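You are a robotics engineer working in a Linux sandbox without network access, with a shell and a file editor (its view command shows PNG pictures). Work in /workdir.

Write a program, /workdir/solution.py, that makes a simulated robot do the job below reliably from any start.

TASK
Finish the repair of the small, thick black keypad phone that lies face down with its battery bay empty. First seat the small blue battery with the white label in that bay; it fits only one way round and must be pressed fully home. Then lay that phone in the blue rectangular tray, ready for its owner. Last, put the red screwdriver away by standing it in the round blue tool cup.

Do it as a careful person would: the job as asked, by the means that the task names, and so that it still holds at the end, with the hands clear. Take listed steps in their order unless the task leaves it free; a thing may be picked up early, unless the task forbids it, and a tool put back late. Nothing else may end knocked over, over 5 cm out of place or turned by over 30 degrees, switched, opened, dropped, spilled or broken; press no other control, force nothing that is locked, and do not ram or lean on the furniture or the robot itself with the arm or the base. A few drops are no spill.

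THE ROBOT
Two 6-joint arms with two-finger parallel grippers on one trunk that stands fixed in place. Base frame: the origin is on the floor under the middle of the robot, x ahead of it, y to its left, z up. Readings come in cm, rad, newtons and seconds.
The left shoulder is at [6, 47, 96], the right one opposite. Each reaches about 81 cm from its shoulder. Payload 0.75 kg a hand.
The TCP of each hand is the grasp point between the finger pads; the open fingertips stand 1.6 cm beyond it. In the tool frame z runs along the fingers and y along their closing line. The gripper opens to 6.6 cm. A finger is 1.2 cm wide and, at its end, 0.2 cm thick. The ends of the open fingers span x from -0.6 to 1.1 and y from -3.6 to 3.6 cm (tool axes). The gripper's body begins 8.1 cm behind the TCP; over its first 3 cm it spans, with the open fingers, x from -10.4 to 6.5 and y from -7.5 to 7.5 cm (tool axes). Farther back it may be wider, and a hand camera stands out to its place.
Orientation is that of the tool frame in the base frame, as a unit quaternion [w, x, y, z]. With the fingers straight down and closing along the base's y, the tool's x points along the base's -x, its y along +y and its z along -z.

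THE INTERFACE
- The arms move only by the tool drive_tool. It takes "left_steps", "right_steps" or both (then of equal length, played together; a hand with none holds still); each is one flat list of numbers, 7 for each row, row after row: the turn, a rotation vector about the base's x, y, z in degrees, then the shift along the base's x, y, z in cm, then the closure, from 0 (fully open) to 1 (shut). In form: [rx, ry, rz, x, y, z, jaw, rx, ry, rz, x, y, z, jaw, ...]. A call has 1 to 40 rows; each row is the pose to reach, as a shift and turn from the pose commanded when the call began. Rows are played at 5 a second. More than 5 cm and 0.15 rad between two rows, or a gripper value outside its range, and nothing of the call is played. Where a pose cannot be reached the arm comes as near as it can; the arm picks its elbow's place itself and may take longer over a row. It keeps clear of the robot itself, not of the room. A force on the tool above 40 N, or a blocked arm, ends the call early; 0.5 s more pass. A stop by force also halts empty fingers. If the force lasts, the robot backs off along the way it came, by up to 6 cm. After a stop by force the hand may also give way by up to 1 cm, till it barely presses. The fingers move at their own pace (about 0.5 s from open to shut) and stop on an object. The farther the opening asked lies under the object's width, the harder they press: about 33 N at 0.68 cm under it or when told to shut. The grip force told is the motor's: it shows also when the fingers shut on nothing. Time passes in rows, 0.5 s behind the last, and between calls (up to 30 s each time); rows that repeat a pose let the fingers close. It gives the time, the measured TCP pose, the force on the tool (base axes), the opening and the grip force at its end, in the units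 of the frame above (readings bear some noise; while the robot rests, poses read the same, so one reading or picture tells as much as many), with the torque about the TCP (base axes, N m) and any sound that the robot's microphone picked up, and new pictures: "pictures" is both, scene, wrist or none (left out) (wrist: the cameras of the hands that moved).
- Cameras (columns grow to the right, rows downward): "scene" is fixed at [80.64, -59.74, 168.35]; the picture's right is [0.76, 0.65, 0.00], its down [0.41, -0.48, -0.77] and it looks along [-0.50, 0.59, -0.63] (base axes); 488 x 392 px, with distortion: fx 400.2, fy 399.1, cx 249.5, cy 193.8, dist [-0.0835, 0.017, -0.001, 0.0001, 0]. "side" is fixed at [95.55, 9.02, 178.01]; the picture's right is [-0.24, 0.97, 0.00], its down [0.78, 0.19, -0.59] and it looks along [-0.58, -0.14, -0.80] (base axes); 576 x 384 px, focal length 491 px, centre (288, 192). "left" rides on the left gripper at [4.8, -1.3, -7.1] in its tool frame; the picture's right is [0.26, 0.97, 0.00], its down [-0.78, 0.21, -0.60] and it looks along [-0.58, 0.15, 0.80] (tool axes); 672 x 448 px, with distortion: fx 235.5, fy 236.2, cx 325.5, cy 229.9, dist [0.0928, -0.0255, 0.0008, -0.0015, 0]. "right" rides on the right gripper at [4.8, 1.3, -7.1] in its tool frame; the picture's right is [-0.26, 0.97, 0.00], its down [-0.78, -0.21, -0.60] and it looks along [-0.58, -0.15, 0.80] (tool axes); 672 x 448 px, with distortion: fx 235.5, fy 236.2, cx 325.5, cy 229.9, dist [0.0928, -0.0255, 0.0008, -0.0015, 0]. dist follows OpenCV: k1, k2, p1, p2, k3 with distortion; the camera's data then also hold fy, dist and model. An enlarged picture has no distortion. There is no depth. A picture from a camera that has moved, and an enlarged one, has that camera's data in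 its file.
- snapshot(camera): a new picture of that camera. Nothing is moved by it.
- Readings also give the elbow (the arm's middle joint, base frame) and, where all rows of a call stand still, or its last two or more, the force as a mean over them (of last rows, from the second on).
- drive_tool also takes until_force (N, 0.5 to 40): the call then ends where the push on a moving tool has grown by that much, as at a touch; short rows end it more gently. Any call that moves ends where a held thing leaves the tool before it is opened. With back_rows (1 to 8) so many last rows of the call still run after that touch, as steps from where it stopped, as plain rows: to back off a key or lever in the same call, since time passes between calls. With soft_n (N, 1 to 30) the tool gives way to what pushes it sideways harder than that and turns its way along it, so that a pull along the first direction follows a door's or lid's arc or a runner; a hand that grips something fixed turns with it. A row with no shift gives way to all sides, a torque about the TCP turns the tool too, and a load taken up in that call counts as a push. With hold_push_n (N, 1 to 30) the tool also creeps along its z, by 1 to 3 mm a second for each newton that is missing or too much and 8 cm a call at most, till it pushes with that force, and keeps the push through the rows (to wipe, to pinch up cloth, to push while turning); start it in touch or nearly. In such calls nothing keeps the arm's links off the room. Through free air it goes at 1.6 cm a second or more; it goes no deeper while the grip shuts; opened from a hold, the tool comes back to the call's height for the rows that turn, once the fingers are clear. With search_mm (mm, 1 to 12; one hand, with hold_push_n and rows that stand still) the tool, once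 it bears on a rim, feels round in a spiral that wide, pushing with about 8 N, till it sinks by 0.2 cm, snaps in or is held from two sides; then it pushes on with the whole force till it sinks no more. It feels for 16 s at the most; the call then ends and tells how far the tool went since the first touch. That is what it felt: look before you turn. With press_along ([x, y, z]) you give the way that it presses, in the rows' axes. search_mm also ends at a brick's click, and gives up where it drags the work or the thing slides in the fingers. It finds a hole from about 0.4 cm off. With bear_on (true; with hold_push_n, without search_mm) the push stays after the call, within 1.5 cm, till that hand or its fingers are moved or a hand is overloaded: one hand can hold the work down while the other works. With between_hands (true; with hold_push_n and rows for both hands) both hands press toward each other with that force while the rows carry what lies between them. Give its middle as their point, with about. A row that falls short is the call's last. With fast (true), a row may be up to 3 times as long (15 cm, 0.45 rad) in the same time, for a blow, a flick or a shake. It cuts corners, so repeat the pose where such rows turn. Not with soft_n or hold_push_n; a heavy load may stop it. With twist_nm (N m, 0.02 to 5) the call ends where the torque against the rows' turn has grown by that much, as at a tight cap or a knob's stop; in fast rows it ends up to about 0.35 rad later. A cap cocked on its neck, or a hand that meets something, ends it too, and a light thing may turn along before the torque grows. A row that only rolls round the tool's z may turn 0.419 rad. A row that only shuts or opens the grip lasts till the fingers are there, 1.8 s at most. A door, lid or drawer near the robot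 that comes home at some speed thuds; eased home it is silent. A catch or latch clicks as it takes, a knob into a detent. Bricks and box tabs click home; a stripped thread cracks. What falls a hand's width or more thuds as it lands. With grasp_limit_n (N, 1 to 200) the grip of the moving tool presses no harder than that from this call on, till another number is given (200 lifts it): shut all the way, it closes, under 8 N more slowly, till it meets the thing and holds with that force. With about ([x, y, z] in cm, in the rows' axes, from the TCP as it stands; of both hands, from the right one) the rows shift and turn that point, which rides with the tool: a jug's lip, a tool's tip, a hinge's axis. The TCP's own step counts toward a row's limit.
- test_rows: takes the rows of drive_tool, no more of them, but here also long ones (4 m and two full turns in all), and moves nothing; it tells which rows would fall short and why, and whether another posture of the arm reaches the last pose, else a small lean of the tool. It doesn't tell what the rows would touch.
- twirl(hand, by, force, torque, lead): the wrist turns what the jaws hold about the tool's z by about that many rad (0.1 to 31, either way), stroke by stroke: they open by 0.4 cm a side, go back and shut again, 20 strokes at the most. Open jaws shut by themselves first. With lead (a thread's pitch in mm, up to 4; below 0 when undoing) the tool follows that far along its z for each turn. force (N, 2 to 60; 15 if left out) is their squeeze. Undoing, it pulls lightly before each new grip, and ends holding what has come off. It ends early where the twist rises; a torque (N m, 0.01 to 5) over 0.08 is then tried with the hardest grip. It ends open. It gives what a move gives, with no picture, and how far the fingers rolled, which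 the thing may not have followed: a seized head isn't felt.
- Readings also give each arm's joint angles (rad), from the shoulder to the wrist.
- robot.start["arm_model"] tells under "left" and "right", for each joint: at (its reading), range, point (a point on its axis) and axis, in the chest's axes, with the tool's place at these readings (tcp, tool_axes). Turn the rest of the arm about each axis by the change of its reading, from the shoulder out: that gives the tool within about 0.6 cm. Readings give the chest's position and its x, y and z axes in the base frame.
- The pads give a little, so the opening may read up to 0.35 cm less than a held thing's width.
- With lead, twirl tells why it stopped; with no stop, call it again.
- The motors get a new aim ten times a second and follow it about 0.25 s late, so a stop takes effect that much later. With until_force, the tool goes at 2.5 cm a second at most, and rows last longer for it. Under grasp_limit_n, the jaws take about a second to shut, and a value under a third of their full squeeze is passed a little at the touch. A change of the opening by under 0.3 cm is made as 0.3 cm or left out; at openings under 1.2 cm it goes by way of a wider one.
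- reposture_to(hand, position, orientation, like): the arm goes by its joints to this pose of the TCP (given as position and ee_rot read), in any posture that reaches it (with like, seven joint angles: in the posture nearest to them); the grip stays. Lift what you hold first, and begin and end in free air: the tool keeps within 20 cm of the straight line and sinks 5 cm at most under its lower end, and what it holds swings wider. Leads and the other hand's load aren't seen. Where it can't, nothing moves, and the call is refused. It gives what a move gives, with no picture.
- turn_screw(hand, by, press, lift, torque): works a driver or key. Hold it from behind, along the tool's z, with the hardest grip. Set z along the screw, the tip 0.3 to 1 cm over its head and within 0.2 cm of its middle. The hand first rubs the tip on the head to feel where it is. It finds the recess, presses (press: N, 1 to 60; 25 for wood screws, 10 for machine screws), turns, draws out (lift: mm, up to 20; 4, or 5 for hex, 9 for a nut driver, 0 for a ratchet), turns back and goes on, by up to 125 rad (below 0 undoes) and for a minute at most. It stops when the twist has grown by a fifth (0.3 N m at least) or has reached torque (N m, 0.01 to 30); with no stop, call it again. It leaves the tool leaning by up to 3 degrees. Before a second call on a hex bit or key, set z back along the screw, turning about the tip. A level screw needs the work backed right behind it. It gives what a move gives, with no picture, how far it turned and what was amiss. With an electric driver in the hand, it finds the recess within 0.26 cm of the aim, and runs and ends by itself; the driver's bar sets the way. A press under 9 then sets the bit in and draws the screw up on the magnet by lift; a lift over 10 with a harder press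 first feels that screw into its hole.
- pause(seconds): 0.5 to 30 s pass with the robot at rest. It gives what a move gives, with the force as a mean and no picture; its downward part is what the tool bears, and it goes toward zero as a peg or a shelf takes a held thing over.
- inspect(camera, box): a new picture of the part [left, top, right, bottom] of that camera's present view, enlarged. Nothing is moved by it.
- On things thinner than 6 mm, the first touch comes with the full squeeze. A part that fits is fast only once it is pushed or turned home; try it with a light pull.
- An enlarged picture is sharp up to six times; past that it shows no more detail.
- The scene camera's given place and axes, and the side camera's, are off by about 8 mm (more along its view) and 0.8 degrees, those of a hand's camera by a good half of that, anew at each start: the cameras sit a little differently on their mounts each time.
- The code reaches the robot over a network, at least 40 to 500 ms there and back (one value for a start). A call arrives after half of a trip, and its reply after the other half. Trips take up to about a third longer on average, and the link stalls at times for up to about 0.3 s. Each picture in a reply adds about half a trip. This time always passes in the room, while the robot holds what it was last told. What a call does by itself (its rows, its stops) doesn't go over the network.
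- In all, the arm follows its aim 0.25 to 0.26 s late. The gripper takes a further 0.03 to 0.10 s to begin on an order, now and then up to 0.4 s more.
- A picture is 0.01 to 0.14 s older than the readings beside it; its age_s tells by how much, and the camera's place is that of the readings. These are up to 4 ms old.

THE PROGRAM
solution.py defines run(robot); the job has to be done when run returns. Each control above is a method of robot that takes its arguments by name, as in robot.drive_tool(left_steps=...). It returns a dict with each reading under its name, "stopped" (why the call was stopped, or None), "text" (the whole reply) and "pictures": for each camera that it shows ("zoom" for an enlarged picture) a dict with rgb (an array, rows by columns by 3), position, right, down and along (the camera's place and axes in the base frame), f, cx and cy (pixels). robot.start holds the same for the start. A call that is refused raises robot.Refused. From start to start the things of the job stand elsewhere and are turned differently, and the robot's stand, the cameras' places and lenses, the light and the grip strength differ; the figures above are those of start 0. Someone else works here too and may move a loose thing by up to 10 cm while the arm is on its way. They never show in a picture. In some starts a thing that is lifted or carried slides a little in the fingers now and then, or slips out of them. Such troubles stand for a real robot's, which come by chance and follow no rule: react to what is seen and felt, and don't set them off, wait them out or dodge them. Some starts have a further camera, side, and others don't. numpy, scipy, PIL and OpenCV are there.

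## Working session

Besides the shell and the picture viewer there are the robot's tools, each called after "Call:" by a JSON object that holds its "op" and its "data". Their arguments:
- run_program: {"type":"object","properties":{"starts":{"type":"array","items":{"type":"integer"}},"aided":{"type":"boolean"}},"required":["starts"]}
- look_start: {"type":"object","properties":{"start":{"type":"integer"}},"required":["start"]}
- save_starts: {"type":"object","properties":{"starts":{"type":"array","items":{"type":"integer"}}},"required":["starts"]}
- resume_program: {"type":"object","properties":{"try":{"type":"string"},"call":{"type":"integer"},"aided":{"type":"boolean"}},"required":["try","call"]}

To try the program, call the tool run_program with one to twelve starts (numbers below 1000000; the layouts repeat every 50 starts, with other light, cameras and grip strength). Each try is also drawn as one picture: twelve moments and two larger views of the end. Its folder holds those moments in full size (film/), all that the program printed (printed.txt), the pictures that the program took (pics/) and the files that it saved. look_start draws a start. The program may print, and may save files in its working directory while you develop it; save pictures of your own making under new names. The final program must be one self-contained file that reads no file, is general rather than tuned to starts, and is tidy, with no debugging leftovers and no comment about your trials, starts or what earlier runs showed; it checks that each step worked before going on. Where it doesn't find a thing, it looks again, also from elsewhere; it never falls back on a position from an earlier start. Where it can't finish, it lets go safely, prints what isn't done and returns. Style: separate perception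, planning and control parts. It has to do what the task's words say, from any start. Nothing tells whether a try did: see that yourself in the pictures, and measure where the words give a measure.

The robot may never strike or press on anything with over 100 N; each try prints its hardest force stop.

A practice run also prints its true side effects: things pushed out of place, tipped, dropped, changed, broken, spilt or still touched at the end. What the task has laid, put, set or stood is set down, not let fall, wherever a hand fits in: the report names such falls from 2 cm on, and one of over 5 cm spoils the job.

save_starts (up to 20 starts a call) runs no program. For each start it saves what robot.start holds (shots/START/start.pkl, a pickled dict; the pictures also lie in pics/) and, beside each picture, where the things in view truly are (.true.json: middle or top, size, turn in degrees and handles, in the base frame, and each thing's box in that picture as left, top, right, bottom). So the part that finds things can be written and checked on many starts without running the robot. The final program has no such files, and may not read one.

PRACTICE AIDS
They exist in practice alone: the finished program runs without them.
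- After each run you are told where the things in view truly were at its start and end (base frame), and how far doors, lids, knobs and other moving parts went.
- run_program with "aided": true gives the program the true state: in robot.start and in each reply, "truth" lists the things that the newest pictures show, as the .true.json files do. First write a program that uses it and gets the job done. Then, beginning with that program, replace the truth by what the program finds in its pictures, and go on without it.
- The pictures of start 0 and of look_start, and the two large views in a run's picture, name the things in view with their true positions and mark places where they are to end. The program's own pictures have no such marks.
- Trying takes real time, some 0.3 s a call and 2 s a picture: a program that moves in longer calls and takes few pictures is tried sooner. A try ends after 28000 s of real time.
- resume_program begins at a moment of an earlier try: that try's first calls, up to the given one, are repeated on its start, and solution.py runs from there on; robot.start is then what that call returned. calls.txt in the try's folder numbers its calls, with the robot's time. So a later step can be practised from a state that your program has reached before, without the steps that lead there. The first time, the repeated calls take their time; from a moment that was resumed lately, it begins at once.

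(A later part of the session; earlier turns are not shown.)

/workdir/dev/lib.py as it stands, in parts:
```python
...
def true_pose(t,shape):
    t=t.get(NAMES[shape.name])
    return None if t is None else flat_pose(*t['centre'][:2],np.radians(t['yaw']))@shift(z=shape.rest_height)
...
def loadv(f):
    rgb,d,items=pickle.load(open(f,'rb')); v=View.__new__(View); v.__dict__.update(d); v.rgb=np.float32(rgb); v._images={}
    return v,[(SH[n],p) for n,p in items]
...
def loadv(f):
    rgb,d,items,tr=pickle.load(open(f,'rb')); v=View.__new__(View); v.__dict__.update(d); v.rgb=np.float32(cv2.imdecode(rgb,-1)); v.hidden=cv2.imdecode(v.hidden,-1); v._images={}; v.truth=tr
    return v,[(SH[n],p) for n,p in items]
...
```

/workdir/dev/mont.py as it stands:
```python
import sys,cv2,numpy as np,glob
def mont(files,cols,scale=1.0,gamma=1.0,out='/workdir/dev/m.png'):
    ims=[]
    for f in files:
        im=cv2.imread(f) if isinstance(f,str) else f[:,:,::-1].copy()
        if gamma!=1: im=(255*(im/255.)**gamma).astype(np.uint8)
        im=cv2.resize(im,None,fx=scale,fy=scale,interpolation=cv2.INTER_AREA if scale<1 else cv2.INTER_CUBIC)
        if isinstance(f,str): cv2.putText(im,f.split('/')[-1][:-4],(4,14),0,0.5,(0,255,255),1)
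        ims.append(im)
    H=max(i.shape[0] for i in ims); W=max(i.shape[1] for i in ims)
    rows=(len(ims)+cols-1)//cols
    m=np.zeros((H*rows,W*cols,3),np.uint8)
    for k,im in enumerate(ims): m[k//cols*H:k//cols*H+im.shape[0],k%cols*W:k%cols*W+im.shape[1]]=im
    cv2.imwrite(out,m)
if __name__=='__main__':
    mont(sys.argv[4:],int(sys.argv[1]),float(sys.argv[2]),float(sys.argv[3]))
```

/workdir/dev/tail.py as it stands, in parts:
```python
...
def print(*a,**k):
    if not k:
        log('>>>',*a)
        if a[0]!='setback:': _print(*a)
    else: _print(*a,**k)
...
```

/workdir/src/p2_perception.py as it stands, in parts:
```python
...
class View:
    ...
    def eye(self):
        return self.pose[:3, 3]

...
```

```bash
cd /workdir; cat src/p5_job.py
```

```text
# ---------------------------------------------------------------- control: handling things

class Worker:
    """Finds, picks up and sets down things with the two arms."""

    def __init__(self, robot):
        self.arms = [Arm(robot, side) for side in ("left", "right")]
        self.lookout = Lookout(robot, self.arms)
        self.things = self.lookout.things
        self.ground = self.errors_at_grip = None
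        self.astray = {}

    def holder(self, shape):
        return next((arm for arm in self.arms if arm.hand.load is shape), None)

    def park(self, arm):
        """Take an empty hand up and aside, out of the cameras' and the other arm's way."""
        target = shift(25, 0.87 * arm.kinematics.shoulder[1], COUNTER_Z + 23) @ turn("y", np.pi)
        if not arm.hand.load and gap(arm.pose, target)[0] > 4:
            arm.travel(target, self.things)

    def engage(self, arm):
        """Make an empty hand ready for work."""
        for other in self.arms:
            if other is not arm:
                self.park(other)
        arm.set_opening(FULL_OPENING)

    def survey(self, shapes):
        """Calibrate the hands' cameras, find the things, and note the free ground that they mark out."""
        for arm in self.arms:
            self.park(arm)
            for sideways in (0, 6, -6):
                arm.settle(shift(y=sideways) @ arm.pose, 2.0)
                if arm.calibrate():
                    break
        self.find([shape for shape in shapes if shape not in self.things])
        self.ground = Ground(self.things)

    def clear_hands(self):
        for arm in self.arms:
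            if arm.hand.load:
                self.put_down(arm)
            self.park(arm)

    def start_afresh(self, shapes):
        """Empty and park the hands, and give up what is believed about the places of these things."""
        self.clear_hands()
        self.astray.update(dict.fromkeys(shapes))

    def find(self, shapes):
        """Find things anywhere: with the fixed cameras, again with the hands aside, then with the hands' cameras."""
        missing = self.lookout.find(shapes)
        if missing:
            self.clear_hands()
            missing = self.lookout.find(missing)
        for arm, (x, y) in itertools.product(self.arms, ((32, 0.6), (32, 0.2), (42, 0.3), (44, 0.65))):
            if missing:
                self.engage(arm)
                arm.travel(shift(x, y * arm.kinematics.shoulder[1], COUNTER_Z + 20) @ turn("y", np.pi - 0.2), self.things)
                missing = [shape for shape in missing if not self.lookout.look_around(arm, shape, self.lookout.area)]
        if missing:
            raise Lost("cannot find the " + " and the ".join(shape.name for shape in missing))

    def find_astray(self):
        """Find what has gone astray, first with the hand that lost it. What isn't flat and by itself gets a close look."""
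        astray = dict(self.astray)
        self.find([shape for shape, arm in astray.items()
                   if not (arm and self.lookout.look_around(arm, shape, around(self.things[shape], 13)))])
        self.astray.clear()
        for shape in astray:
            if shape.may_lean and (not lies_flat(shape, self.things[shape]) or neighbours_of(shape, self.things)):
                self.visit(shape)

    def visit(self, shape):
        """Look at a thing from above with whichever hand gets there best; gives that arm."""
        pose = self.things[shape]
        top = shift(*pose[:2, 3], apply(pose, shape.corners)[:, 2].max() + 1.0) @ turn("z", yaw_of(pose))
        arm, tool = self.reach(top, np.radians(np.arange(0, 360, 30)), without(self.things, shape))
        self.examine(arm, shape, inverse(pose) @ tool, 1.0, 1.5)
        return arm

    def reach(self, pose, yaws, things):
        """An arm, made ready, and its tool pose for bringing the fingertips to a pose."""
        plan = plan_touch(self.arms, pose, yaws, things)
        if plan is None:
            raise Setback("no hand gets there")
        self.engage(plan[0])
        return plan

    def examine(self, arm, shape, work, doubt, lowest):
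        """Look at a thing from near a tool pose given in its frame; if need be from farther off."""
        for farther in (0, 1, 2):
            shown = {self.lookout.look_of(thing): self.things[thing] for thing in self.stack(shape)}
            pose = viewpoint(arm, shown, self.things[shape] @ work, self.things, self.ground, doubt + farther, lowest + 2 * farther)
            if pose is not None:
                arm.travel(pose, self.things)
                if self.sight(arm, shape, min(2 * doubt + farther, 2.0)):
                    return
        self.start_afresh(self.stack(shape))
        raise Setback(f"the {shape.name} cannot be seen from near")

    def stack(self, shape):
        return [*supports_of(shape, self.things[shape], self.things), shape]

    def sight(self, arm, shape, doubt):
        """Sight what a thing lies on, the thing and its neighbours; tells whether the first two were seen."""
        stack = self.stack(shape)
        for thing in stack:
            before = self.things[thing]
            if not self.lookout.look(arm, thing, doubt):
                self.watch(thing)
                if not self.lookout.look_around(arm, thing, around(before, 13)):
                    return False
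            if has_moved(thing, self.things[thing], before):
                raise Setback(f"the {thing.name} has moved")
        for thing in neighbours_of(shape, self.things):
            if thing not in stack and doubt > 0.5:
                self.lookout.glance(arm, thing, doubt)
        return True

    def follow(self, arm, shape):
        """Sight a thing anew during close work."""
        if not self.sight(arm, shape, 0.3):
            raise Setback(f"the {shape.name} is lost from sight")

    def check_grip(self, arm):
        """Measure how the load lies in the hand. One that isn't recognised there, or has slid too far, is put down."""
        load = arm.hand.load
        seen = self.lookout.measure_grip(arm)
        if not seen:
            arm.rise(1.0)
            seen = self.lookout.measure_grip(arm)
        if not seen or apply(inverse(arm.hand.grip), FINGERTIP)[2] > HANDLING[load].shallowest:
            self.put_down(arm)
            self.astray[load] = arm
            raise Setback(f"the {load.name} has shifted in the fingers")

    def watch(self, *shapes):
        for shape in shapes:
            if self.lookout.was_moved(shape):
                raise Setback(f"the {shape.name} has moved")

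    def plan(self, shape, destination, arms=None, former=None):
        plan = plan_transfer(arms or self.arms, shape, destination, self.things, former)
        if plan is None:
            raise Setback(f"no grip brings the {shape.name} there")
        return plan

    def pick_up(self, shape, destination):
        """Grip a thing in a way that also reaches the destination, and lift it."""
        handling, plan = HANDLING[shape], self.plan(shape, destination)
        arm, over = plan.arm, np.ptp(shape.corners[:, 2]) + 0.4
        self.engage(arm)
        self.examine(arm, shape, plan.hold, 2.0, over + 2.5)
        self.watch(CUP, TRAY)
        hold = self.plan(shape, destination, [arm], plan).hold
        arm.set_opening(max(handling.opening, 4.5))
        self.examine(arm, shape, hold, 0.4, over)
        arm.set_opening(handling.opening)
        arm.settle(self.things[shape] @ shift(z=over) @ hold, 0.25)
        arm.settle(self.things[shape] @ hold)
        if shape is not SCREWDRIVER:
            self.follow(arm, shape)
            arm.settle(self.things[shape] @ hold, 0.13)
        arm.set_opening(0.0)
        self.lookout.touch(shape)
        if abs(arm.hand.opening - handling.width + 0.1) > 0.45:
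            self.astray[shape] = arm
            raise Setback(f"the grip missed the {shape.name}")
        self.errors_at_grip = arm.lean, arm.offset
        arm.hand.load, arm.hand.grip = shape, inverse(arm.pose) @ self.lookout.take(shape)
        arm.rise(2.0)
        self.check_grip(arm)

    def let_go(self, arm, spare):
        """Open the fingers by so much, and note where the load is."""
        load, pose = arm.hand.load, arm.pose @ arm.hand.grip
        arm.hand.load = None
        arm.set_opening(HANDLING[load].width + spare)
        self.lookout.put(load, pose)

    def put_on_counter(self, arm, spot):
        shape = arm.hand.load
        arm.lean, arm.offset = self.errors_at_grip
        arm.travel(shift(z=2.5) @ spot @ inverse(arm.hand.grip), self.things)
        self.lookout.measure_grip(arm)
        arm.settle(shift(z=0.8) @ spot @ inverse(arm.hand.grip), 0.4)
        arm.settle(shift(z=0.2) @ spot @ inverse(arm.hand.grip), 0.25)
        self.let_go(arm, 1.4)
        self.lookout.put(shape, laid_flat(shape, self.things[shape]))
        arm.rise(3.0)

    def put_down(self, arm):
        """Lay a hand's load on the nearest free spot."""
        spot = nearest_spot(arm, self.things, self.ground)
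        if spot is None:
            raise Setback(f"no free spot for the {arm.hand.load.name}")
        self.put_on_counter(arm, spot)

    def drag(self, shape):
        """Draw a thing away from its neighbours with the shut fingers' tips on its top."""
        spot = dragging_spot(shape, self.things[shape])
        arm, tool = self.reach(spot, np.radians(np.arange(0, 360, 30)), without(self.things, shape))
        self.examine(arm, shape, inverse(self.things[shape]) @ tool, 0.8, 2.5)
        tool = shift(*(dragging_spot(shape, self.things[shape]) - spot)[:3, 3]) @ tool
        way = plan_drag(arm, tool, shape, self.things, self.ground)
        arm.set_opening(0.0)
        arm.settle(shift(z=2.5) @ tool, 0.4)
        arm.settle(shift(z=0.5) @ tool, 0.25)
        arm.press(3, way)
        self.lookout.put(shape, laid_flat(shape, shift(*way) @ self.lookout.take(shape)))
        self.astray[shape] = arm
        arm.rise(5.0)
        arm.set_opening(FULL_OPENING)
        self.find_astray()

    def free(self, shape):
        for _ in range(2):
            if not self.holder(shape) and is_stuck(shape, self.things):
                self.drag(shape)

    def move_within_reach(self, shape):
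        """Bring a thing to a better spot first, if what is to be done with it is hard or impossible where it lies."""
        direct = onward_cost(self.arms, shape, self.things)
        if direct > 4.5:
            spot, cost = plan_detour(self.arms, shape, self.things, self.ground)
            if cost + 1.0 < direct:
                self.pick_up(shape, on_counter(spot))
                self.put_on_counter(self.holder(shape), spot)
            elif np.isinf(direct) and shape is not PHONE:
                self.drag(shape)

    def drop_useless_grip(self, shape):
        arm = self.holder(shape)
        if arm and plan_transfer([arm], shape, DESTINATIONS[shape], self.things) is None:
            self.put_down(arm)

    def take(self, shape):
        """The arm that holds a thing so that it reaches its destination; the thing is picked up or gripped anew if need be."""
        self.drop_useless_grip(shape)
        if not self.holder(shape):
            self.free(shape)
            self.move_within_reach(shape)
            self.pick_up(shape, DESTINATIONS[shape])
        return self.holder(shape)

    def recover(self):
        """After a setback: note what has slipped out of a hand, and take the hands off the things."""
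        for arm in self.arms:
            load = arm.hand.load
            if load and arm.hand.opening < 0.5 * HANDLING[load].width:
                self.lookout.put(load, laid_flat(load, arm.pose @ arm.hand.grip))
                arm.hand.load, self.astray[load] = None, arm
            if not arm.hand.load and arm.jaw == 1.0 and arm.hand.opening > 0.5:
                arm.set_opening(min(arm.hand.opening + 1.0, FULL_OPENING))
            for _ in range(4):
                if height_of(arm.pose, arm.hand) < 2.0 or clearance(arm.pose, Hand(FULL_OPENING), self.things) < 0.3:
                    arm.rise(2.5)
            if arm in self.astray.values():
                arm.set_opening(FULL_OPENING)


# ---------------------------------------------------------------- the job

class Repair:
    """The three steps. Each starts from whatever state it finds and returns only once its result has been seen."""

    def __init__(self, robot):
        self.worker = Worker(robot)
        self.lookout, self.things = self.worker.lookout, self.worker.things

    def survey(self):
        self.worker.survey((BATTERY, PHONE, TRAY, CUP, SCREWDRIVER))

    def seat_battery(self):
        worker = self.worker
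        if worker.holder(PHONE):
            worker.put_down(worker.holder(PHONE))
        worker.find_astray()
        worker.drop_useless_grip(BATTERY)
        if worker.holder(BATTERY):
            self.lay_in_bay(worker.holder(BATTERY))
        elif not over_bay(against_seat(self.things)):
            worker.free(BATTERY)
            if BATTERY not in riders_of(PHONE, self.things):
                worker.move_within_reach(PHONE)
            self.lay_in_bay(worker.take(BATTERY))
        elif not in_bay(against_seat(self.things)):
            if is_stuck(BATTERY, self.things):
                self.slide_into_bay()
            else:
                self.lay_in_bay(worker.take(BATTERY))
        self.press_home()
        self.lookout.take(BATTERY)
        self.lookout.put(LOADED_PHONE, self.lookout.take(PHONE))

    def lay_in_bay(self, arm):
        worker = self.worker

        def above(rise):
            """The tool's pose with the battery over its seat and the fingertips so far over the rim."""
            tool = self.things[PHONE] @ PHONE.seat @ inverse(arm.hand.grip)
            return shift(z=PHONE.rim + rise - height_of(tool, Hand(arm.hand.opening))) @ tool

        worker.examine(arm, PHONE, PHONE.seat @ inverse(arm.hand.grip), 1.0, 2.2)
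        worker.plan(BATTERY, IN_BAY)
        worker.check_grip(arm)
        worker.examine(arm, PHONE, PHONE.seat @ inverse(arm.hand.grip), 0.3, 1.5)
        arm.settle(above(0.7), 0.2)
        for rise in (0.5, 0.12, 0.12, 0.12):
            arm.settle(above(rise))
            worker.check_grip(arm)
            worker.follow(arm, PHONE)
            distance, angle = gap(arm.pose, above(0.12))
            if distance + 3 * angle < 0.13:
                break
        if apart(arm.pose, above(0.12)) > 0.2:
            raise Setback("the battery cannot be brought over the bay")
        worker.let_go(arm, 1.2)
        self.lookout.put(BATTERY, self.things[PHONE] @ PHONE.seat)
        arm.rise(2.0)

    def slide_into_bay(self):
        """Cage a battery that hangs on the bay's side between the fingertips, and slide it to the middle."""
        worker = self.worker
        x, y = against_seat(self.things)[:2, 3]
        middle = self.things[PHONE] @ PHONE.seat @ shift(0, y, PHONE.rim + 0.12 - PHONE.seat[2, 3])
        arm, tool = worker.reach(middle, (np.pi / 2, -np.pi / 2), without(self.things, PHONE, BATTERY))
        hold = inverse(self.things[PHONE]) @ tool
        worker.examine(arm, BATTERY, inverse(self.things[BATTERY]) @ tool, 0.5, 1.5)
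        for rise in (1.2, 0):
            arm.settle(self.things[PHONE] @ shift(x, 0, rise) @ hold, 0.15)
        arm.set_opening(HANDLING[BATTERY].width + 0.2)
        arm.settle(self.things[PHONE] @ hold)
        arm.set_opening(HANDLING[BATTERY].opening)
        self.lookout.put(BATTERY, self.things[PHONE] @ PHONE.seat @ shift(y=y))
        arm.rise(2.0)

    def press_home(self):
        """Press the battery's middle with the fingertips, harder each time, until it is seen to be home."""
        worker = self.worker
        top = self.things[PHONE] @ PHONE.seat @ shift(z=BATTERY.top + 0.1)
        arm, tool = worker.reach(top, np.radians(np.arange(0, 360, 30)), without(self.things, PHONE, BATTERY))
        hold = inverse(self.things[PHONE]) @ tool

        def measure():
            arm.set_opening(FULL_OPENING)
            worker.examine(arm, BATTERY, inverse(self.things[BATTERY]) @ self.things[PHONE] @ hold, 0.6, 2.0)
            if not in_bay(against_seat(self.things)):
                raise Setback("the battery lies askew")
            return against_seat(self.things)

        before = measure()
        self.lookout.touch(PHONE)
        for force in (8, 16, 24, 30):
            arm.set_opening(1.0)
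            arm.settle(shift(z=0.4) @ self.things[PHONE] @ hold, 0.2)
            arm.press(force)
            arm.rise(2.0)
            if is_home(measure(), before, any(arm.snap_heard for arm in worker.arms)):
                return
        raise Setback("the battery does not go home")

    def lay_phone(self):
        worker = self.worker
        worker.find_astray()
        if worker.holder(LOADED_PHONE) or not in_tray(self.things):
            self.lower_into_tray(worker.take(LOADED_PHONE))
        worker.visit(LOADED_PHONE)
        if not in_tray(self.things):
            raise Setback("the phone does not lie in the tray")

    def lower_into_tray(self, arm):
        worker = self.worker
        for doubt, lowest in ((0.8, IN_TRAY.rise + 0.3), (0.3, IN_TRAY.rise)):
            goal = worker.plan(LOADED_PHONE, IN_TRAY).goal
            worker.examine(arm, TRAY, goal @ inverse(arm.hand.grip), doubt, lowest)
            worker.check_grip(arm)
        tool = self.things[TRAY] @ goal @ inverse(arm.hand.grip)
        arm.settle(shift(z=IN_TRAY.rise - 0.3) @ tool, 0.2)
        arm.settle(shift(z=2.0) @ tool, 0.3)
        arm.settle(shift(z=0.1) @ tool, 0.2)
        worker.let_go(arm, 0.5)
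        arm.rise(IN_TRAY.rise + 0.5)

    def stand_screwdriver(self):
        worker = self.worker
        beside_cup = SCREWDRIVER in worker.astray and apart(self.things[SCREWDRIVER], self.things[CUP]) < 9
        if not (beside_cup and self.seen_in_cup()):
            worker.find_astray()
            self.lower_into_cup(worker.take(SCREWDRIVER))
            if not self.seen_in_cup():
                raise Setback("the screwdriver is not in the cup")

    def lower_into_cup(self, arm):
        worker = self.worker

        def above(rise):
            return shift(z=rise) @ self.things[CUP] @ goal @ inverse(arm.hand.grip)

        for doubt in (2.5, 1.8):
            goal = worker.plan(SCREWDRIVER, IN_CUP).goal
            worker.examine(arm, CUP, goal @ inverse(arm.hand.grip), doubt, 2.0)
            worker.check_grip(arm)
        for _ in range(3):
            goal = worker.plan(SCREWDRIVER, IN_CUP).goal
            arm.travel(above(IN_CUP.rise), self.things)
            worker.watch(CUP)
            worker.check_grip(arm)
            if gap(arm.pose, above(IN_CUP.rise))[1] < 0.1:
                break
        arm.settle(above(IN_CUP.rise), 0.7)
        arm.slide(above(2.5), 2.5)
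        self.lookout.look(arm, CUP, 0.5)
        arm.settle(above(0.0), 0.35)
        worker.let_go(arm, 3.0)
        worker.astray[SCREWDRIVER] = arm
        arm.slide(shift(z=1.5) @ arm.pose @ shift(z=-8))

    def seen_in_cup(self):
        self.worker.clear_hands()
        camera, cup = self.lookout.watch(CUP)
        return bool(camera) and red_in_cup(camera.view(apply(cup, CUP.corners), 1.0), cup) > 0.6


def persist(robot, worker, step, shapes, attempts):
    """Run a step, and again after each setback; gives the last setback if it never succeeds.

    When a setback repeats itself, the step's things are looked for afresh.
    """
    setbacks = []
    while len(setbacks) < attempts:
        try:
            if setbacks:
                worker.recover()
            if len(setbacks) > 1 and str(setbacks[-1]) == str(setbacks[-2]):
                worker.start_afresh(shapes)
            step()
            return None
        except (Setback, robot.Refused) as setback:
            print("setback:", setback)
            setbacks.append(setback)
            if sum(isinstance(earlier, Lost) for earlier in setbacks) > 2:
                break
    return setbacks[-1]


def run(robot):
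    repair = Repair(robot)
    steps = [("finding the things", repair.survey, ()),
             ("seating the battery", repair.seat_battery, (PHONE, BATTERY)),
             ("laying the phone in the tray", repair.lay_phone, (TRAY, LOADED_PHONE)),
             ("standing the screwdriver in the cup", repair.stand_screwdriver, (CUP, SCREWDRIVER))]
    for index, (name, step, shapes) in enumerate(steps):
        trouble = persist(robot, repair.worker, step, shapes, 14)
        if trouble:
            print("Not done:", ", ".join(name for name, _, _ in steps[index:]) + ";", trouble)
            break
    else:
        print("Done: the battery is home, the phone lies in the tray and the screwdriver stands in the cup.")
    if persist(robot, repair.worker, repair.worker.clear_hands, (), 3):
        print("Not done: taking the hands clear.")
```

```bash
cd /workdir/dev; cat tail.py; cat lg.sh; cat sv.py; ls ../runs | tail -30; cat ../runs/019_start18/printed.txt | head -60
```

```text
import pickle, time, sys, traceback
np.set_printoptions(suppress=True,precision=2,linewidth=170)
LOG=open('log.txt','w'); CLK=[0.0,0]; TRUTH={}
def log(*a): print('%3d %6.1f'%(CLK[1],CLK[0]),*a,file=LOG,flush=True)
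NAMES={'battery':'blue battery','phone':'keypad phone','phone with its battery':'keypad phone','tray':'blue parts tray','cup':'blue tool cup','screwdriver':'red screwdriver'}
def P6(p): return np.r_[p[:3,3],np.degrees(rotation_vector(p))]
def terr(shape,p):
    t=TRUTH.get(NAMES[shape.name])
    if not t: return ''
    return 'TRUE err (%.1f %.1f %.1f) foot %.1f'%(p[0,3]-t['centre'][0],p[1,3]-t['centre'][1],(np.degrees(yaw_of(p))-t['yaw']+180)%360-180,t['foot_top_z'][0])
COUNT=[0]
def keep(view,items,tag):
    COUNT[0]+=1; n='v%03d_%s'%(COUNT[0],tag)
    pickle.dump((cv2.imencode('.png',np.uint8(view.rgb))[1],{k:(v if k!='hidden' else cv2.imencode('.png',v)[1]) for k,v in view.__dict__.items() if k not in('rgb','_images')},[(type(s).__name__,p) for s,p in items],dict(TRUTH)),open(n+'.pkl','wb'))
    return n
class Spy:
    def __init__(s,robot): s.robot=robot; s.start=robot.start; s.Refused=robot.Refused; TRUTH.update({t['name']:t for t in robot.start.get('truth',[])})
    def __getattr__(s,n):
        def f(**kw):
            CLK[1]+=1
            r=getattr(s.robot,n)(**kw); CLK[0]=r.get('clock',CLK[0])
            TRUTH.update({t['name']:t for t in r.get('truth',[])})
            if r.get('stopped'): log('STOPPED',r['stopped'])
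            if 'heard:' in r['text']: log('HEARD',r['text'].partition('heard:')[2].split('\n')[0])
            for side in ('left','right'):
                f=r.get(side+'_wrist_force')
                if f is not None and side+'_steps' in kw and abs(f[2])>11: log('FORCE',side,f)
            return r
        return f
def wrap(owner,name,after):
    f=globals()[name] if owner is None else getattr(owner,name)
    def g(*a,**k):
        r=f(*a,**k); after(r,*a,**k); return r
    if owner is None: globals()[name]=g
    else: setattr(owner,name,g)
def _rec(r,shape,view,guess,doubt):
    n=keep(view,[(shape,r.pose if r else guess),(shape,guess)],type(shape).__name__[:6]+('' if r else '_FAIL'))
    log(n,'doubt',doubt,*(('sup %.2f seen %.2f'%(r.support,r.seen),'delta',P6(inverse(guess)@r.pose),terr(shape,r.pose)) if r else ()))
wrap(None,'recognise',_rec)
def _held(r,shape,view,guess,pivot):
    n=keep(view,[(shape,r.pose if r else guess),(shape,guess)],'held'+('' if r else '_FAIL'))
    log(n,*(('sup %.2f seen %.2f'%(r.support,r.seen),'delta',P6(inverse(guess)@r.pose)) if r else ()))
wrap(None,'recognise_held',_held)
wrap(None,'find_fingers',lambda r,v:log('fingers %.2f'%r.support,P6(r.pose)))
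wrap(None,'red_in_cup',lambda r,v,c:log(keep(v,[(CUP,c)],'red'),'red',r))
wrap(None,'viewpoint',lambda r,arm,shown,work,*a:log('  viewpoint',[s.name[:7] for s in shown],None if r is None else (r-work)[:3,3]))
wrap(None,'plan_detour',lambda r,*a:log('detour',None if r[0] is None else P6(r[0]),r[1]))
wrap(Lookout,'accept',lambda r,l,arm,*a:log('  lean',arm.side,np.degrees(Rotation.from_matrix(arm.lean).as_rotvec()),'dz %.2f'%arm.offset[2]))
wrap(Arm,'settle',lambda r,arm,t,*a:log('  settle',(arm.pose-t)[:3,3],'%.1f'%np.degrees(gap(arm.pose,t)[1]),'h %.2f'%height_of(arm.pose,arm.hand)))
wrap(Arm,'travel',lambda r,arm,t,*a:log('  travel',arm.side,t[:3,3],'err',(arm.pose-t)[:3,3],'%.1f'%np.degrees(gap(arm.pose,t)[1]),'q',arm.kinematics.joints(arm.reading)))
wrap(Arm,'set_opening',lambda r,arm,o:log('  GRIP',arm.hand.opening) if o==0 else None)
wrap(Arm,'press',lambda r,arm,f,*a:log('PRESS',f,arm.snap_heard,'h %.2f'%height_of(arm.pose,arm.hand)))
wrap(Arm,'slide',lambda r,arm,t,*a:log('    slide',(arm.pose-t)[:3,3],'%.1f'%np.degrees(gap(arm.pose,t)[1])))
wrap(None,'in_bay',lambda r,o:log('BAY',r,P6(o)))
wrap(None,'in_tray',lambda r,t:log('TRAY',r,P6(inverse(t[TRAY])@t[LOADED_PHONE])))
wrap(Lookout,'was_moved',lambda r,l,s:log('  watch',[s.name] if r else []))
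wrap(None,'plan_drag',lambda r,arm,tool,shape,things,g:log('DRAG',shape.name,r,P6(things[shape]),'tilt %.0f'%np.degrees(tilt_of(things[shape]))))
wrap(Worker,'let_go',lambda r,*a:log('LET GO'))
wrap(Worker,'plan',lambda r,w,shape,*a:log('PLAN',shape.name,r.arm.side,'cost %.1f'%r.cost,'y %.1f tilt %.0f roll %.0f'%(apply(r.hold,FINGERTIP)[1],-np.degrees(np.arcsin(r.hold[2,0])),np.degrees(np.arcsin(r.hold[2,1]))),'cam %+d'%np.sign(r.hold[1,0]),'goal tilt %.0f'%np.degrees(np.arccos(-(r.goal@r.hold)[2,2]))))
_print=print
def print(*a,**k):
    if not k:
        log('>>>',*a)
        if a[0]!='setback:': _print(*a)
    else: _print(*a,**k)
_run=run
def run(robot):
    try: _run(Spy(robot))
    except Exception: log(traceback.format_exc()); raise
#!/bin/sh
# lg.sh RUN from to [all]
if [ -n "$4" ]; then P='zzzz'; else P='settle\|lean\|viewpoint\|slide\|watch \[\]'; fi
grep -v "$P" /workdir/runs/$1/log.txt | awk -v a=$2 -v b=$3 '$2>=a && $2<=b' | sed 's/(the readings are.*//; s/; the commanded.*//; s/  */ /g; s/ with its battery/+/g' | cut -c1-170
# sv.py RUNPREFIX cols scale n1 n2 ... | pattern
from lib import *
run=glob.glob('/workdir/runs/%s*'%sys.argv[1])[0]; ims=[]
for a in sys.argv[4:]:
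    if '-' in a: lo,hi=map(int,a.split('-')); fs=sum([glob.glob(run+'/v%03d_*.pkl'%i) for i in range(lo,hi+1)],[])
    else: fs=sorted(glob.glob(run+('/v%03d_*.pkl'%int(a) if a.isdigit() else '/v*%s*.pkl'%a)))
    for f in fs:
        v,it=loadv(f); im=overlay(v,it[:1]); cv2.putText(im,os.path.basename(f)[:-4],(5,25),0,0.9,(255,255,0),2); ims.append(im)
mont(ims,int(sys.argv[2]),float(sys.argv[3]))
017_start15
017_start17
017_start4
017_start6
017_start7
017_start9
018_start14
018_start17
018_start21
018_start22
018_start27
018_start31
018_start33
018_start36
018_start40
018_start47
018_start49
018_start9
019_start18
019_start19
019_start20
019_start23
019_start24
019_start25
019_start26
019_start28
019_start29
019_start30
019_start32
019_start34
Done: the battery is home, the phone lies in the tray and the screwdriver stands in the cup.
```

```bash
cd /workdir/dev; ./lg.sh 019_start18 0 330 | head -120
```

```text
 1 8.0 travel left [ 25. 40.9 113. ] err [0.2 0.15 0.15] 0.7 q [-0.29 -0.29 1.6 -0.01 1.84 -0.29]
 2 8.0 fingers 0.84 [ 0.14 0.11 1.33 -0.04 0. 0.05]
 3 12.3 travel right [ 25. -40.88 113. ] err [-0.12 0. 0.19] 0.2 q [ 0.32 -0.3 1.6 -0. 1.84 0.31]
 4 12.3 fingers 0.92 [-0.49 0.35 0.55 -0.09 -0.03 0. ]
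 6 12.3 v001_Phone doubt 2.0 sup 1.00 seen 1.00 delta [-0.09 -0.01 -0.02 -0.72 -0.54 -0.41] TRUE err (-0.2 -0.4 0.2) foot 90.0
 7 12.3 v002_Tray doubt 2.0 sup 0.86 seen 1.00 delta [ 1.25 0.93 -1.47 1.16 0.07 1.14] TRUE err (0.9 1.4 0.5) foot 90.0
 8 12.3 v003_Cup doubt 2.0 sup 0.99 seen 1.00 delta [ 0.34 0.41 -0.45 1.66 -0.28 -1.04] TRUE err (0.5 0.4 89.6) foot 90.0
 9 12.3 v004_Screwd_FAIL doubt 2.0
 10 12.3 v005_Screwd doubt 2.0 sup 0.87 seen 1.00 delta [-0.35 0.66 -0.73 0.2 -0.44 -1.22] TRUE err (0.4 0.3 0.2) foot 89.9
 12 12.3 v006_Batter doubt 2.0 sup 0.91 seen 1.00 delta [-0.03 0.18 0.27 -1.26 -1.32 0.75] TRUE err (-2.0 -1.2 -0.6) foot 90.0
 12 12.3 detour [ 31.42 -2.54 90. -0. -0. -120. ] 3.149928740783412
 12 12.3 PLAN phone right cost 0.6 y -0.2 tilt -18 roll 0 cam +1 goal tilt 18
 15 35.4 travel right [39.71 -4.63 96.18] err [-0.04 -0.03 0.08] 0.8 q [ 1.01 0.85 0.74 -0.3 1.51 -1.7 ]
 16 35.4 v007_Phone_FAIL doubt 2.3431511168508434
 18 35.4 v008_Phone_FAIL doubt 2.0
 19 35.4 v009_Phone_FAIL doubt 2.0
 21 35.4 v010_Phone doubt 2.0 sup 1.00 seen 0.50 delta [-0.07 0.17 0.22 0.31 -0.18 0.29] TRUE err (-1.4 -0.9 -0.2) foot 90.0
 22 35.4 v011_Phone doubt 2.0 sup 0.87 seen 0.54 delta [-0.04 0.1 0.11 0.24 0.03 0.11] TRUE err (-0.3 -0.8 -0.0) foot 90.0
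 22 35.4 watch ['phone']
 22 35.4 >>> setback: the phone has moved
 22 35.4 PLAN battery right cost 0.6 y 0.0 tilt -6 roll 0 cam +1 goal tilt 6
 24 53.0 travel right [ 41.37 -19.15 95.1 ] err [0.08 0.05 0.14] 1.2 q [ 0.69 0.5 1.34 -0.05 1.23 -2.42]
 25 53.0 v012_Batter doubt 2.1442517812791837 sup 1.00 seen 1.00 delta [-0.87 2.17 -0.19 -1.1 0.46 -4.82] TRUE err (0.1 -0.3 -5.5) foot 90.0
 27 53.0 v013_Cup doubt 2.0 sup 0.98 seen 0.61 delta [ 0.07 0.1 -0.1 0. 0.2 1.03] TRUE err (0.2 0.0 90.2) foot 90.0
 29 53.0 v014_Tray doubt 2.0 sup 0.86 seen 1.00 delta [ 1. 0.66 -1.05 0.2 -1.22 0.25] TRUE err (0.9 1.4 0.5) foot 90.0
 29 53.0 PLAN battery right cost 2.0 y 0.0 tilt -6 roll 0 cam +1 goal tilt 6
 31 60.3 travel right [ 43.58 -18.12 92.6 ] err [-0.24 -0.2 0.04] 0.5 q [ 0.68 0.59 1.28 -0.06 1.2 -2.35]
 32 60.3 v015_Batter doubt 0.8 sup 1.00 seen 1.00 delta [ 0.03 0.01 0.01 -0.16 0.17 -0.05] TRUE err (0.2 -0.2 -0.7) foot 90.0
 39 71.6 v016_Batter doubt 0.3 sup 1.00 seen 1.00 delta [ 0. 0.03 0.02 -0.1 0.04 -0.04] TRUE err (0.2 -0.2 -0.7) foot 90.0
 40 74.0 GRIP 3.78
 42 76.1 v017_held sup 1.00 seen 0.87 delta [-0.06 0.06 0.01 0.16 0.03 0.05]
 43 84.2 STOPPED stopped in row 30 (right hand): the held thing left the tool
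 43 84.2 >>> setback: the battery slipped out of the fingers
 46 85.9 v018_Batter doubt 2.0 sup 1.00 seen 1.00 delta [-0. 0.01 0.01 0.26 -0.16 -0.02] TRUE err (0.4 -0.4 0.1) foot 91.4
 48 91.2 travel right [36.62 -1.62 95.96] err [-0.02 0.07 -0.53] 1.0 q [ 1.03 0.85 0.76 -0.15 1.44 -2.06]
 49 91.2 v019_PhoneB_FAIL doubt 2.1765530879822523
 51 91.2 v020_PhoneB doubt 2.0 sup 0.74 seen 0.77 delta [ 1.36 3.26 -1.85 1.82 -5.07 5.1 ] TRUE err (-2.9 -1.4 1.4) foot 90.0
 52 91.2 v021_PhoneB_FAIL doubt 2.0
 52 91.2 watch ['phone']
 52 91.2 >>> setback: the phone has moved
 52 91.2 detour [ 39.42 7.46 90. -0. -0. -105. ] 7.845044497224045
 52 91.2 PLAN battery right cost 5.6 y 1.3 tilt -12 roll 11 cam -1 goal tilt 17
 55 115.2 travel right [36.42 -3.22 96.52] err [ 0.15 -0.02 0.29] 3.6 q [0.87 0.78 0.85 0.26 1.43 1.35]
 56 115.2 v022_PhoneB_FAIL doubt 2.396391868831199
 58 115.2 v023_PhoneB_FAIL doubt 2.0
 59 115.2 v024_PhoneB doubt 2.0 sup 0.74 seen 0.96 delta [ 0.07 0.41 0.58 -0.2 -1.8 3.53] TRUE err (-0.9 -1.0 0.3) foot 90.0
 59 115.2 watch ['phone']
 59 115.2 >>> setback: the phone has moved
 60 129.8 travel right [ 25. -40.88 113. ] err [0.31 0.29 0.76] 1.9 q [ 0.27 -0.26 1.56 0.05 1.88 0.37]
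 62 129.8 v025_PhoneB_FAIL doubt 2.0
 63 129.8 v026_PhoneB_FAIL doubt 2.0
 64 129.8 v027_PhoneB_FAIL doubt 2.0
 65 129.8 v028_PhoneB_FAIL doubt 2.0
 66 129.8 v029_Batter doubt 2.0 sup 1.00 seen 1.00 delta [ 0.04 0. 0.04 0.22 -0.84 -0.11] TRUE err (0.7 0.6 0.3) foot 91.4
 68 129.8 v030_PhoneB_FAIL doubt 2.0
 69 129.8 v031_PhoneB doubt 2.0 sup 0.84 seen 1.00 delta [ 0.07 0.33 0.46 0.38 -1.3 3.29] TRUE err (-1.1 -0.9 -0.6) foot 90.0
 72 153.8 travel right [37.28 -1.56 95.69] err [-0.02 -0.14 0.17] 0.5 q [ 1.02 0.85 0.75 -0.16 1.44 1.03]
 73 153.8 v032_PhoneB doubt 2.1483713503886994 sup 0.82 seen 0.68 delta [ 0.95 -0.77 -0.18 -0.37 -0.1 0.28] TRUE err (0.0 -0.4 -0.3) foot 90.0
 74 153.8 v033_Batter doubt 2.107324248089639 sup 1.00 seen 1.00 delta [ 0.25 0.96 1.31 -0.07 -0.25 0.36] TRUE err (0.2 -0.5 -0.2) foot 91.4
 76 159.5 travel right [37.07 -1.67 96.26] err [ 0.06 0.07 -0.38] 0.2 q [ 1.06 0.81 0.85 -0.25 1.35 1.13]
 77 159.5 v034_PhoneB doubt 2.03602599470533 sup 1.00 seen 0.49 delta [-0.02 0.05 -0.08 -0.28 0.2 -0.08] TRUE err (0.1 -0.4 -0.7) foot 90.0
 78 159.5 v035_Batter doubt 2.0 sup 0.92 seen 1.00 delta [ 0. -0.01 0.03 0.13 0.09 0. ] TRUE err (0.2 -0.5 -0.2) foot 91.4
 78 159.5 PLAN battery left cost 3.5 y 0.0 tilt 12 roll -11 cam -1 goal tilt 17
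 80 173.2 travel right [ 25. -40.88 113. ] err [0.5 0.16 1.11] 1.1 q [ 0.27 -0.26 1.56 0.04 1.87 0.38]
 83 185.1 travel left [37.43 -1.42 96.78] err [-0.05 0.15 0.03] 0.3 q [-0.97 0.79 0.83 -0.07 1.22 -0.5 ]
 84 185.1 v036_PhoneB_FAIL doubt 2.32998785507492
 86 185.1 v037_PhoneB doubt 2.0 sup 0.91 seen 0.28 delta [ 0.32 0.03 0.03 16.27 -8.96 4.62] TRUE err (-5.2 1.8 -2.1) foot 90.0
 87 185.1 v038_PhoneB_FAIL doubt 2.0
 89 185.1 v039_PhoneB doubt 2.0 sup 0.75 seen 0.90 delta [-0.19 -0.04 0.07 -1.96 0.44 -1.65] TRUE err (-0.2 -0.5 -0.2) foot 90.0
 90 185.1 v040_PhoneB_FAIL doubt 2.0
 92 185.1 v041_PhoneB_FAIL doubt 2.0
 93 185.1 v042_PhoneB_FAIL doubt 2.0
 94 185.1 v043_PhoneB_FAIL doubt 2.0
 95 185.1 v044_PhoneB_FAIL doubt 2.0
 96 185.1 v045_PhoneB_FAIL doubt 2.0
 97 205.1 travel left [37.43 -1.42 98.78] err [-0.15 0.06 0.05] 0.3 q [-0.97 0.8 0.75 -0.07 1.31 -0.51]
 98 205.1 v046_PhoneB_FAIL doubt 2.624287363744614
100 205.1 v047_PhoneB doubt 2.0 sup 0.78 seen 0.98 delta [ 0.96 3.78 -1.17 2.46 -2.94 1.83] TRUE err (-2.4 -1.3 1.0) foot 90.0
102 205.1 v048_PhoneB_FAIL doubt 2.0
103 205.1 v049_PhoneB_FAIL doubt 2.0
104 205.1 v050_PhoneB_FAIL doubt 2.0
105 205.1 v051_PhoneB_FAIL doubt 2.0
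106 218.7 travel left [ 35.26 -1.42 100.78] err [ 0.29 -0.24 -0.41] 0.1 q [-1.01 0.77 0.75 -0.06 1.33 -0.55]
107 218.7 v052_PhoneB_FAIL doubt 2.9176878080942616
109 218.7 v053_PhoneB_FAIL doubt 2.0
110 218.7 v054_PhoneB_FAIL doubt 2.0
111 218.7 v055_PhoneB_FAIL doubt 2.0
112 218.7 v056_PhoneB_FAIL doubt 2.0
113 218.7 v057_PhoneB_FAIL doubt 2.0
115 218.7 v058_PhoneB_FAIL doubt 2.0
116 218.7 v059_PhoneB_FAIL doubt 2.0
117 218.7 v060_PhoneB_FAIL doubt 2.0
119 218.7 v061_PhoneB_FAIL doubt 2.0
120 218.7 v062_PhoneB_FAIL doubt 2.0
121 218.7 v063_PhoneB_FAIL doubt 2.0
122 218.7 v064_PhoneB_FAIL doubt 2.0
123 218.7 v065_PhoneB_FAIL doubt 2.0
125 254.9 travel left [ 25. 40.9 113. ] err [ 0.34 -0.06 1.34] 0.5 q [-0.3 -0.28 1.55 -0.01 1.87 -0.3 ]
125 254.9 >>> setback: the battery cannot be seen from near
127 254.9 v066_PhoneB_FAIL doubt 2.0
128 254.9 v067_PhoneB_FAIL doubt 2.0
129 254.9 v068_PhoneB_FAIL doubt 2.0
130 254.9 v069_Batter doubt 2.0 sup 1.00 seen 1.00 delta [ 0.07 0. 0.08 0.21 -1. -0.09] TRUE err (0.7 0.6 0.3) foot 91.4
132 254.9 v070_PhoneB_FAIL doubt 2.0
133 254.9 v071_PhoneB_FAIL doubt 2.0
134 254.9 v072_PhoneB doubt 2.0 sup 0.85 seen 1.00 delta [ 0.65 -0.48 -0.76 0.27 -2.39 3.32] TRUE err (-0.7 -0.9 -0.5) foot 90.0
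135 254.9 v073_PhoneB_FAIL doubt 2.0
138 281.2 travel right [37.51 -1.55 95.74] err [-0.13 -0.2 -0.01] 0.3 q [ 1.05 0.8 0.87 -0.24 1.32 1.08]
139 281.2 v074_PhoneB doubt 2.105654904797142 sup 0.89 seen 0.64 delta [ 1.14 -1.03 0.02 -0.06 0.06 -0.04] TRUE err (0.1 -0.5 -0.6) foot 90.0
140 281.2 v075_Batter doubt 2.0537444277226027 sup 1.00 seen 1.00 delta [-0.05 0.04 1.31 0.14 -0.1 -0.51] TRUE err (0.2 -0.5 -0.2) foot 91.4
142 286.6 travel right [37.12 -1.72 96.29] err [ 0.01 -0.05 -0.19] 0.2 q [ 1.05 0.8 0.85 -0.24 1.35 1.13]
143 286.6 v076_PhoneB doubt 2.0684964983841088 sup 0.98 seen 0.51 delta [-0.01 -0.03 0.01 0.08 0.02 0.03] TRUE err (0.1 -0.4 -0.5) foot 90.0
144 286.6 v077_Batter doubt 2.0 sup 0.98 seen 1.00 delta [ 0.01 0. -0.02 -0.06 -0.02 0.02] TRUE err (0.2 -0.5 -0.2) foot 91.4
144 286.6 PLAN battery left cost 3.6 y 0.0 tilt 12 roll -11 cam -1 goal tilt 17
146 300.4 travel right [ 25. -40.88 113. ] err [0.56 0.29 1.14] 1.4 q [ 0.27 -0.26 1.56 0.05 1.87 0.38]
149 312.2 travel left [37.4 -1.42 96.75] err [-0.12 0.17 -0. ] 0.4 q [-0.97 0.79 0.83 -0.07 1.23 -0.51]
150 312.2 v078_PhoneB doubt 2.328156591662207 sup 0.88 seen 0.41 delta [ 0.22 0.47 -0.96 1.99 -0.22 2.11] TRUE err (0.4 -0.8 1.6) foot 90.0
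151 312.2 v079_Batter doubt 2.3319685130438796 sup 1.00 seen 1.00 delta [-0.28 -0.72 0.98 -2.17 -1.02 -0.68] TRUE err (-0.3 -0.1 -0.8) foot 91.4
153 312.2 v080_Cup doubt 2.0 sup 0.98 seen 0.88 delta [ 0.15 0.14 -0.22 -0.33 0.06 -0.59] TRUE err (0.7 0.6 90.3) foot 90.0
155 312.2 v081_Tray doubt 2.0 sup 0.92 seen 0.91 delta [ 0.65 0.42 -0.69 0.15 -0.68 0.17] TRUE err (0.9 1.5 0.5) foot 90.0
```

```bash
cd /workdir/dev; python3 sv.py 019_start18 6 0.4 19-48; cat lib.py
```

```text
import glob
for f in sorted(glob.glob('/workdir/src/p*.py')): exec(compile(open(f).read(),f,'exec'))
import pickle, json, os, sys, time
from mont import mont
np.set_printoptions(suppress=True,precision=2,linewidth=170)
def overlay(view,items,g=0.7):
    im=(255*(view.rgb/255.)**g).astype(np.uint8).copy()
    im[view.hidden>0]=im[view.hidden>0]//2+np.uint8([0,50,0])
    for (shape,pose),c in zip(items,[(255,0,0),(255,255,0),(0,255,0),(0,255,255),(255,0,255)]*9):
        e=shape.edges(apply(inverse(pose),view.eye))
        for u in view.project(apply(pose,e[:,:3])):
            if abs(u).max()<3000: cv2.circle(im,(int(u[0]*16),int(u[1]*16)),12,c,-1,cv2.LINE_AA,4)
    return im
NAMES={'battery':'blue battery','phone':'keypad phone','tray':'blue parts tray','cup':'blue tool cup','screwdriver':'red screwdriver'}
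def true_pose(t,shape):
    t=t.get(NAMES[shape.name])
    return None if t is None else flat_pose(*t['centre'][:2],np.radians(t['yaw']))@shift(z=shape.rest_height)
SH={s.name:s for s in (BATTERY,PHONE,LOADED_PHONE,TRAY,CUP,SCREWDRIVER)}
def loadv(f):
    rgb,d,items=pickle.load(open(f,'rb')); v=View.__new__(View); v.__dict__.update(d); v.rgb=np.float32(rgb); v._images={}
    return v,[(SH[n],p) for n,p in items]
def P6(p): return np.r_[p[:3,3],np.degrees(rotation_vector(p))]
SH={type(s).__name__:s for s in (BATTERY,PHONE,PHONE_BACK,LOADED_PHONE,TRAY,CUP,SCREWDRIVER)}
def loadv(f):
    rgb,d,items,tr=pickle.load(open(f,'rb')); v=View.__new__(View); v.__dict__.update(d); v.rgb=np.float32(cv2.imdecode(rgb,-1)); v.hidden=cv2.imdecode(v.hidden,-1); v._images={}; v.truth=tr
    return v,[(SH[n],p) for n,p in items]
def detail(v,sh,pose,width=None,g=0.7):
    im=(255*(v.rgb/255.)**g).astype(np.uint8).copy(); im[v.hidden>0]=im[v.hidden>0]//2+np.uint8([0,50,0])
    m=measure_edges(sh,v,pose,width or sh.search_widths[-1])
    if m is None: return im
    pts,nor,tg,found,rad=m[:5]; px=v.project(apply(pose,pts)); miss=np.sum((px-tg)*nor,1)/rad
    for u,f,mm in zip(px,found,miss):
        c=(0,255,0) if f and abs(mm)<0.45 else (255,160,0) if f else (255,0,0)
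        cv2.circle(im,(int(u[0]*16),int(u[1]*16)),24,c,-1,cv2.LINE_AA,4)
    return im
```

View /workdir/dev/m.png

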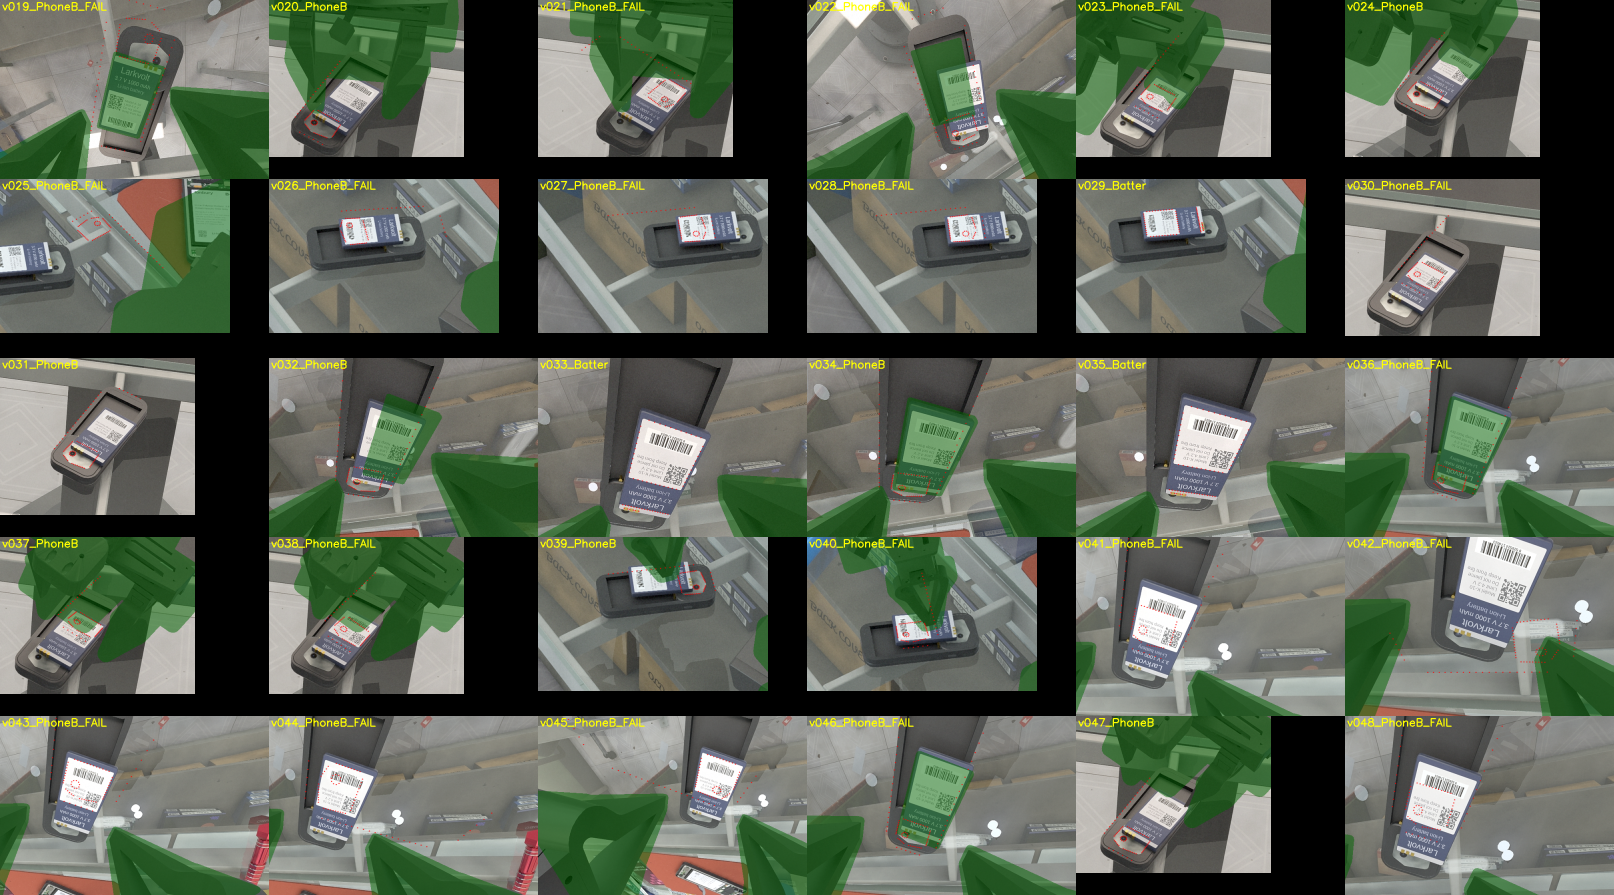

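```bash
cd /workdir/dev; cat > t_ray.py <<'E'
from lib import *
import collections
res=collections.defaultdict(list)
for run in sorted(glob.glob('/workdir/runs/01[6-9]_*')):
    fs=sorted(glob.glob(run+'/v0[01]*.pkl'))[:12]; per=collections.defaultdict(dict)
    for f in fs:
        if 'FAIL' in f or 'held' in f: continue
        v,it=loadv(f)
        if v.eye[2]<150: break
        sh,p=it[0]; t=true_pose(v.truth,sh)
        if t is None: continue
        ray=p[:3,3]-v.eye; q=p[:3,3]+ray*(90+sh.rest_height-p[2,3])/ray[2]
        per[round(v.eye[1]/30)][sh.name]=(p[:2,3]-t[:2,3],q[:2]-t[:2,3])
    for cam,d in per.items():
        ref=d.get('battery') or d.get('phone')
        if ref is None: continue
        for n,e in d.items():
            res[n,'abs'].append([np.linalg.norm(e[0]),np.linalg.norm(e[1])])
            if e is not ref: res[n,'rel'].append([np.linalg.norm(e[0]-ref[0]),np.linalg.norm(e[1]-ref[1])])
for k,v in sorted(res.items()): v=np.array(v); print(k,len(v),'mean',v.mean(0),'max',v.max(0))
E
python3 t_ray.py
```

```text
('battery', 'abs') 38 mean [0.98 1.04] max [2.34 2.46]
('cup', 'abs') 38 mean [0.93 0.93] max [2.26 2.17]
('cup', 'rel') 38 mean [0.35 0.3 ] max [1.09 0.8 ]
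('phone', 'abs') 39 mean [0.91 1.08] max [2.29 2.62]
('phone', 'rel') 33 mean [0.81 0.21] max [1.79 0.58]
('screwdriver', 'abs') 34 mean [0.93 0.93] max [1.83 1.77]
('screwdriver', 'rel') 34 mean [0.47 0.26] max [1.31 0.49]
('tray', 'abs') 38 mean [1.1  1.01] max [2.19 2.96]
('tray', 'rel') 38 mean [0.62 0.43] max [2.07 2.11]
```

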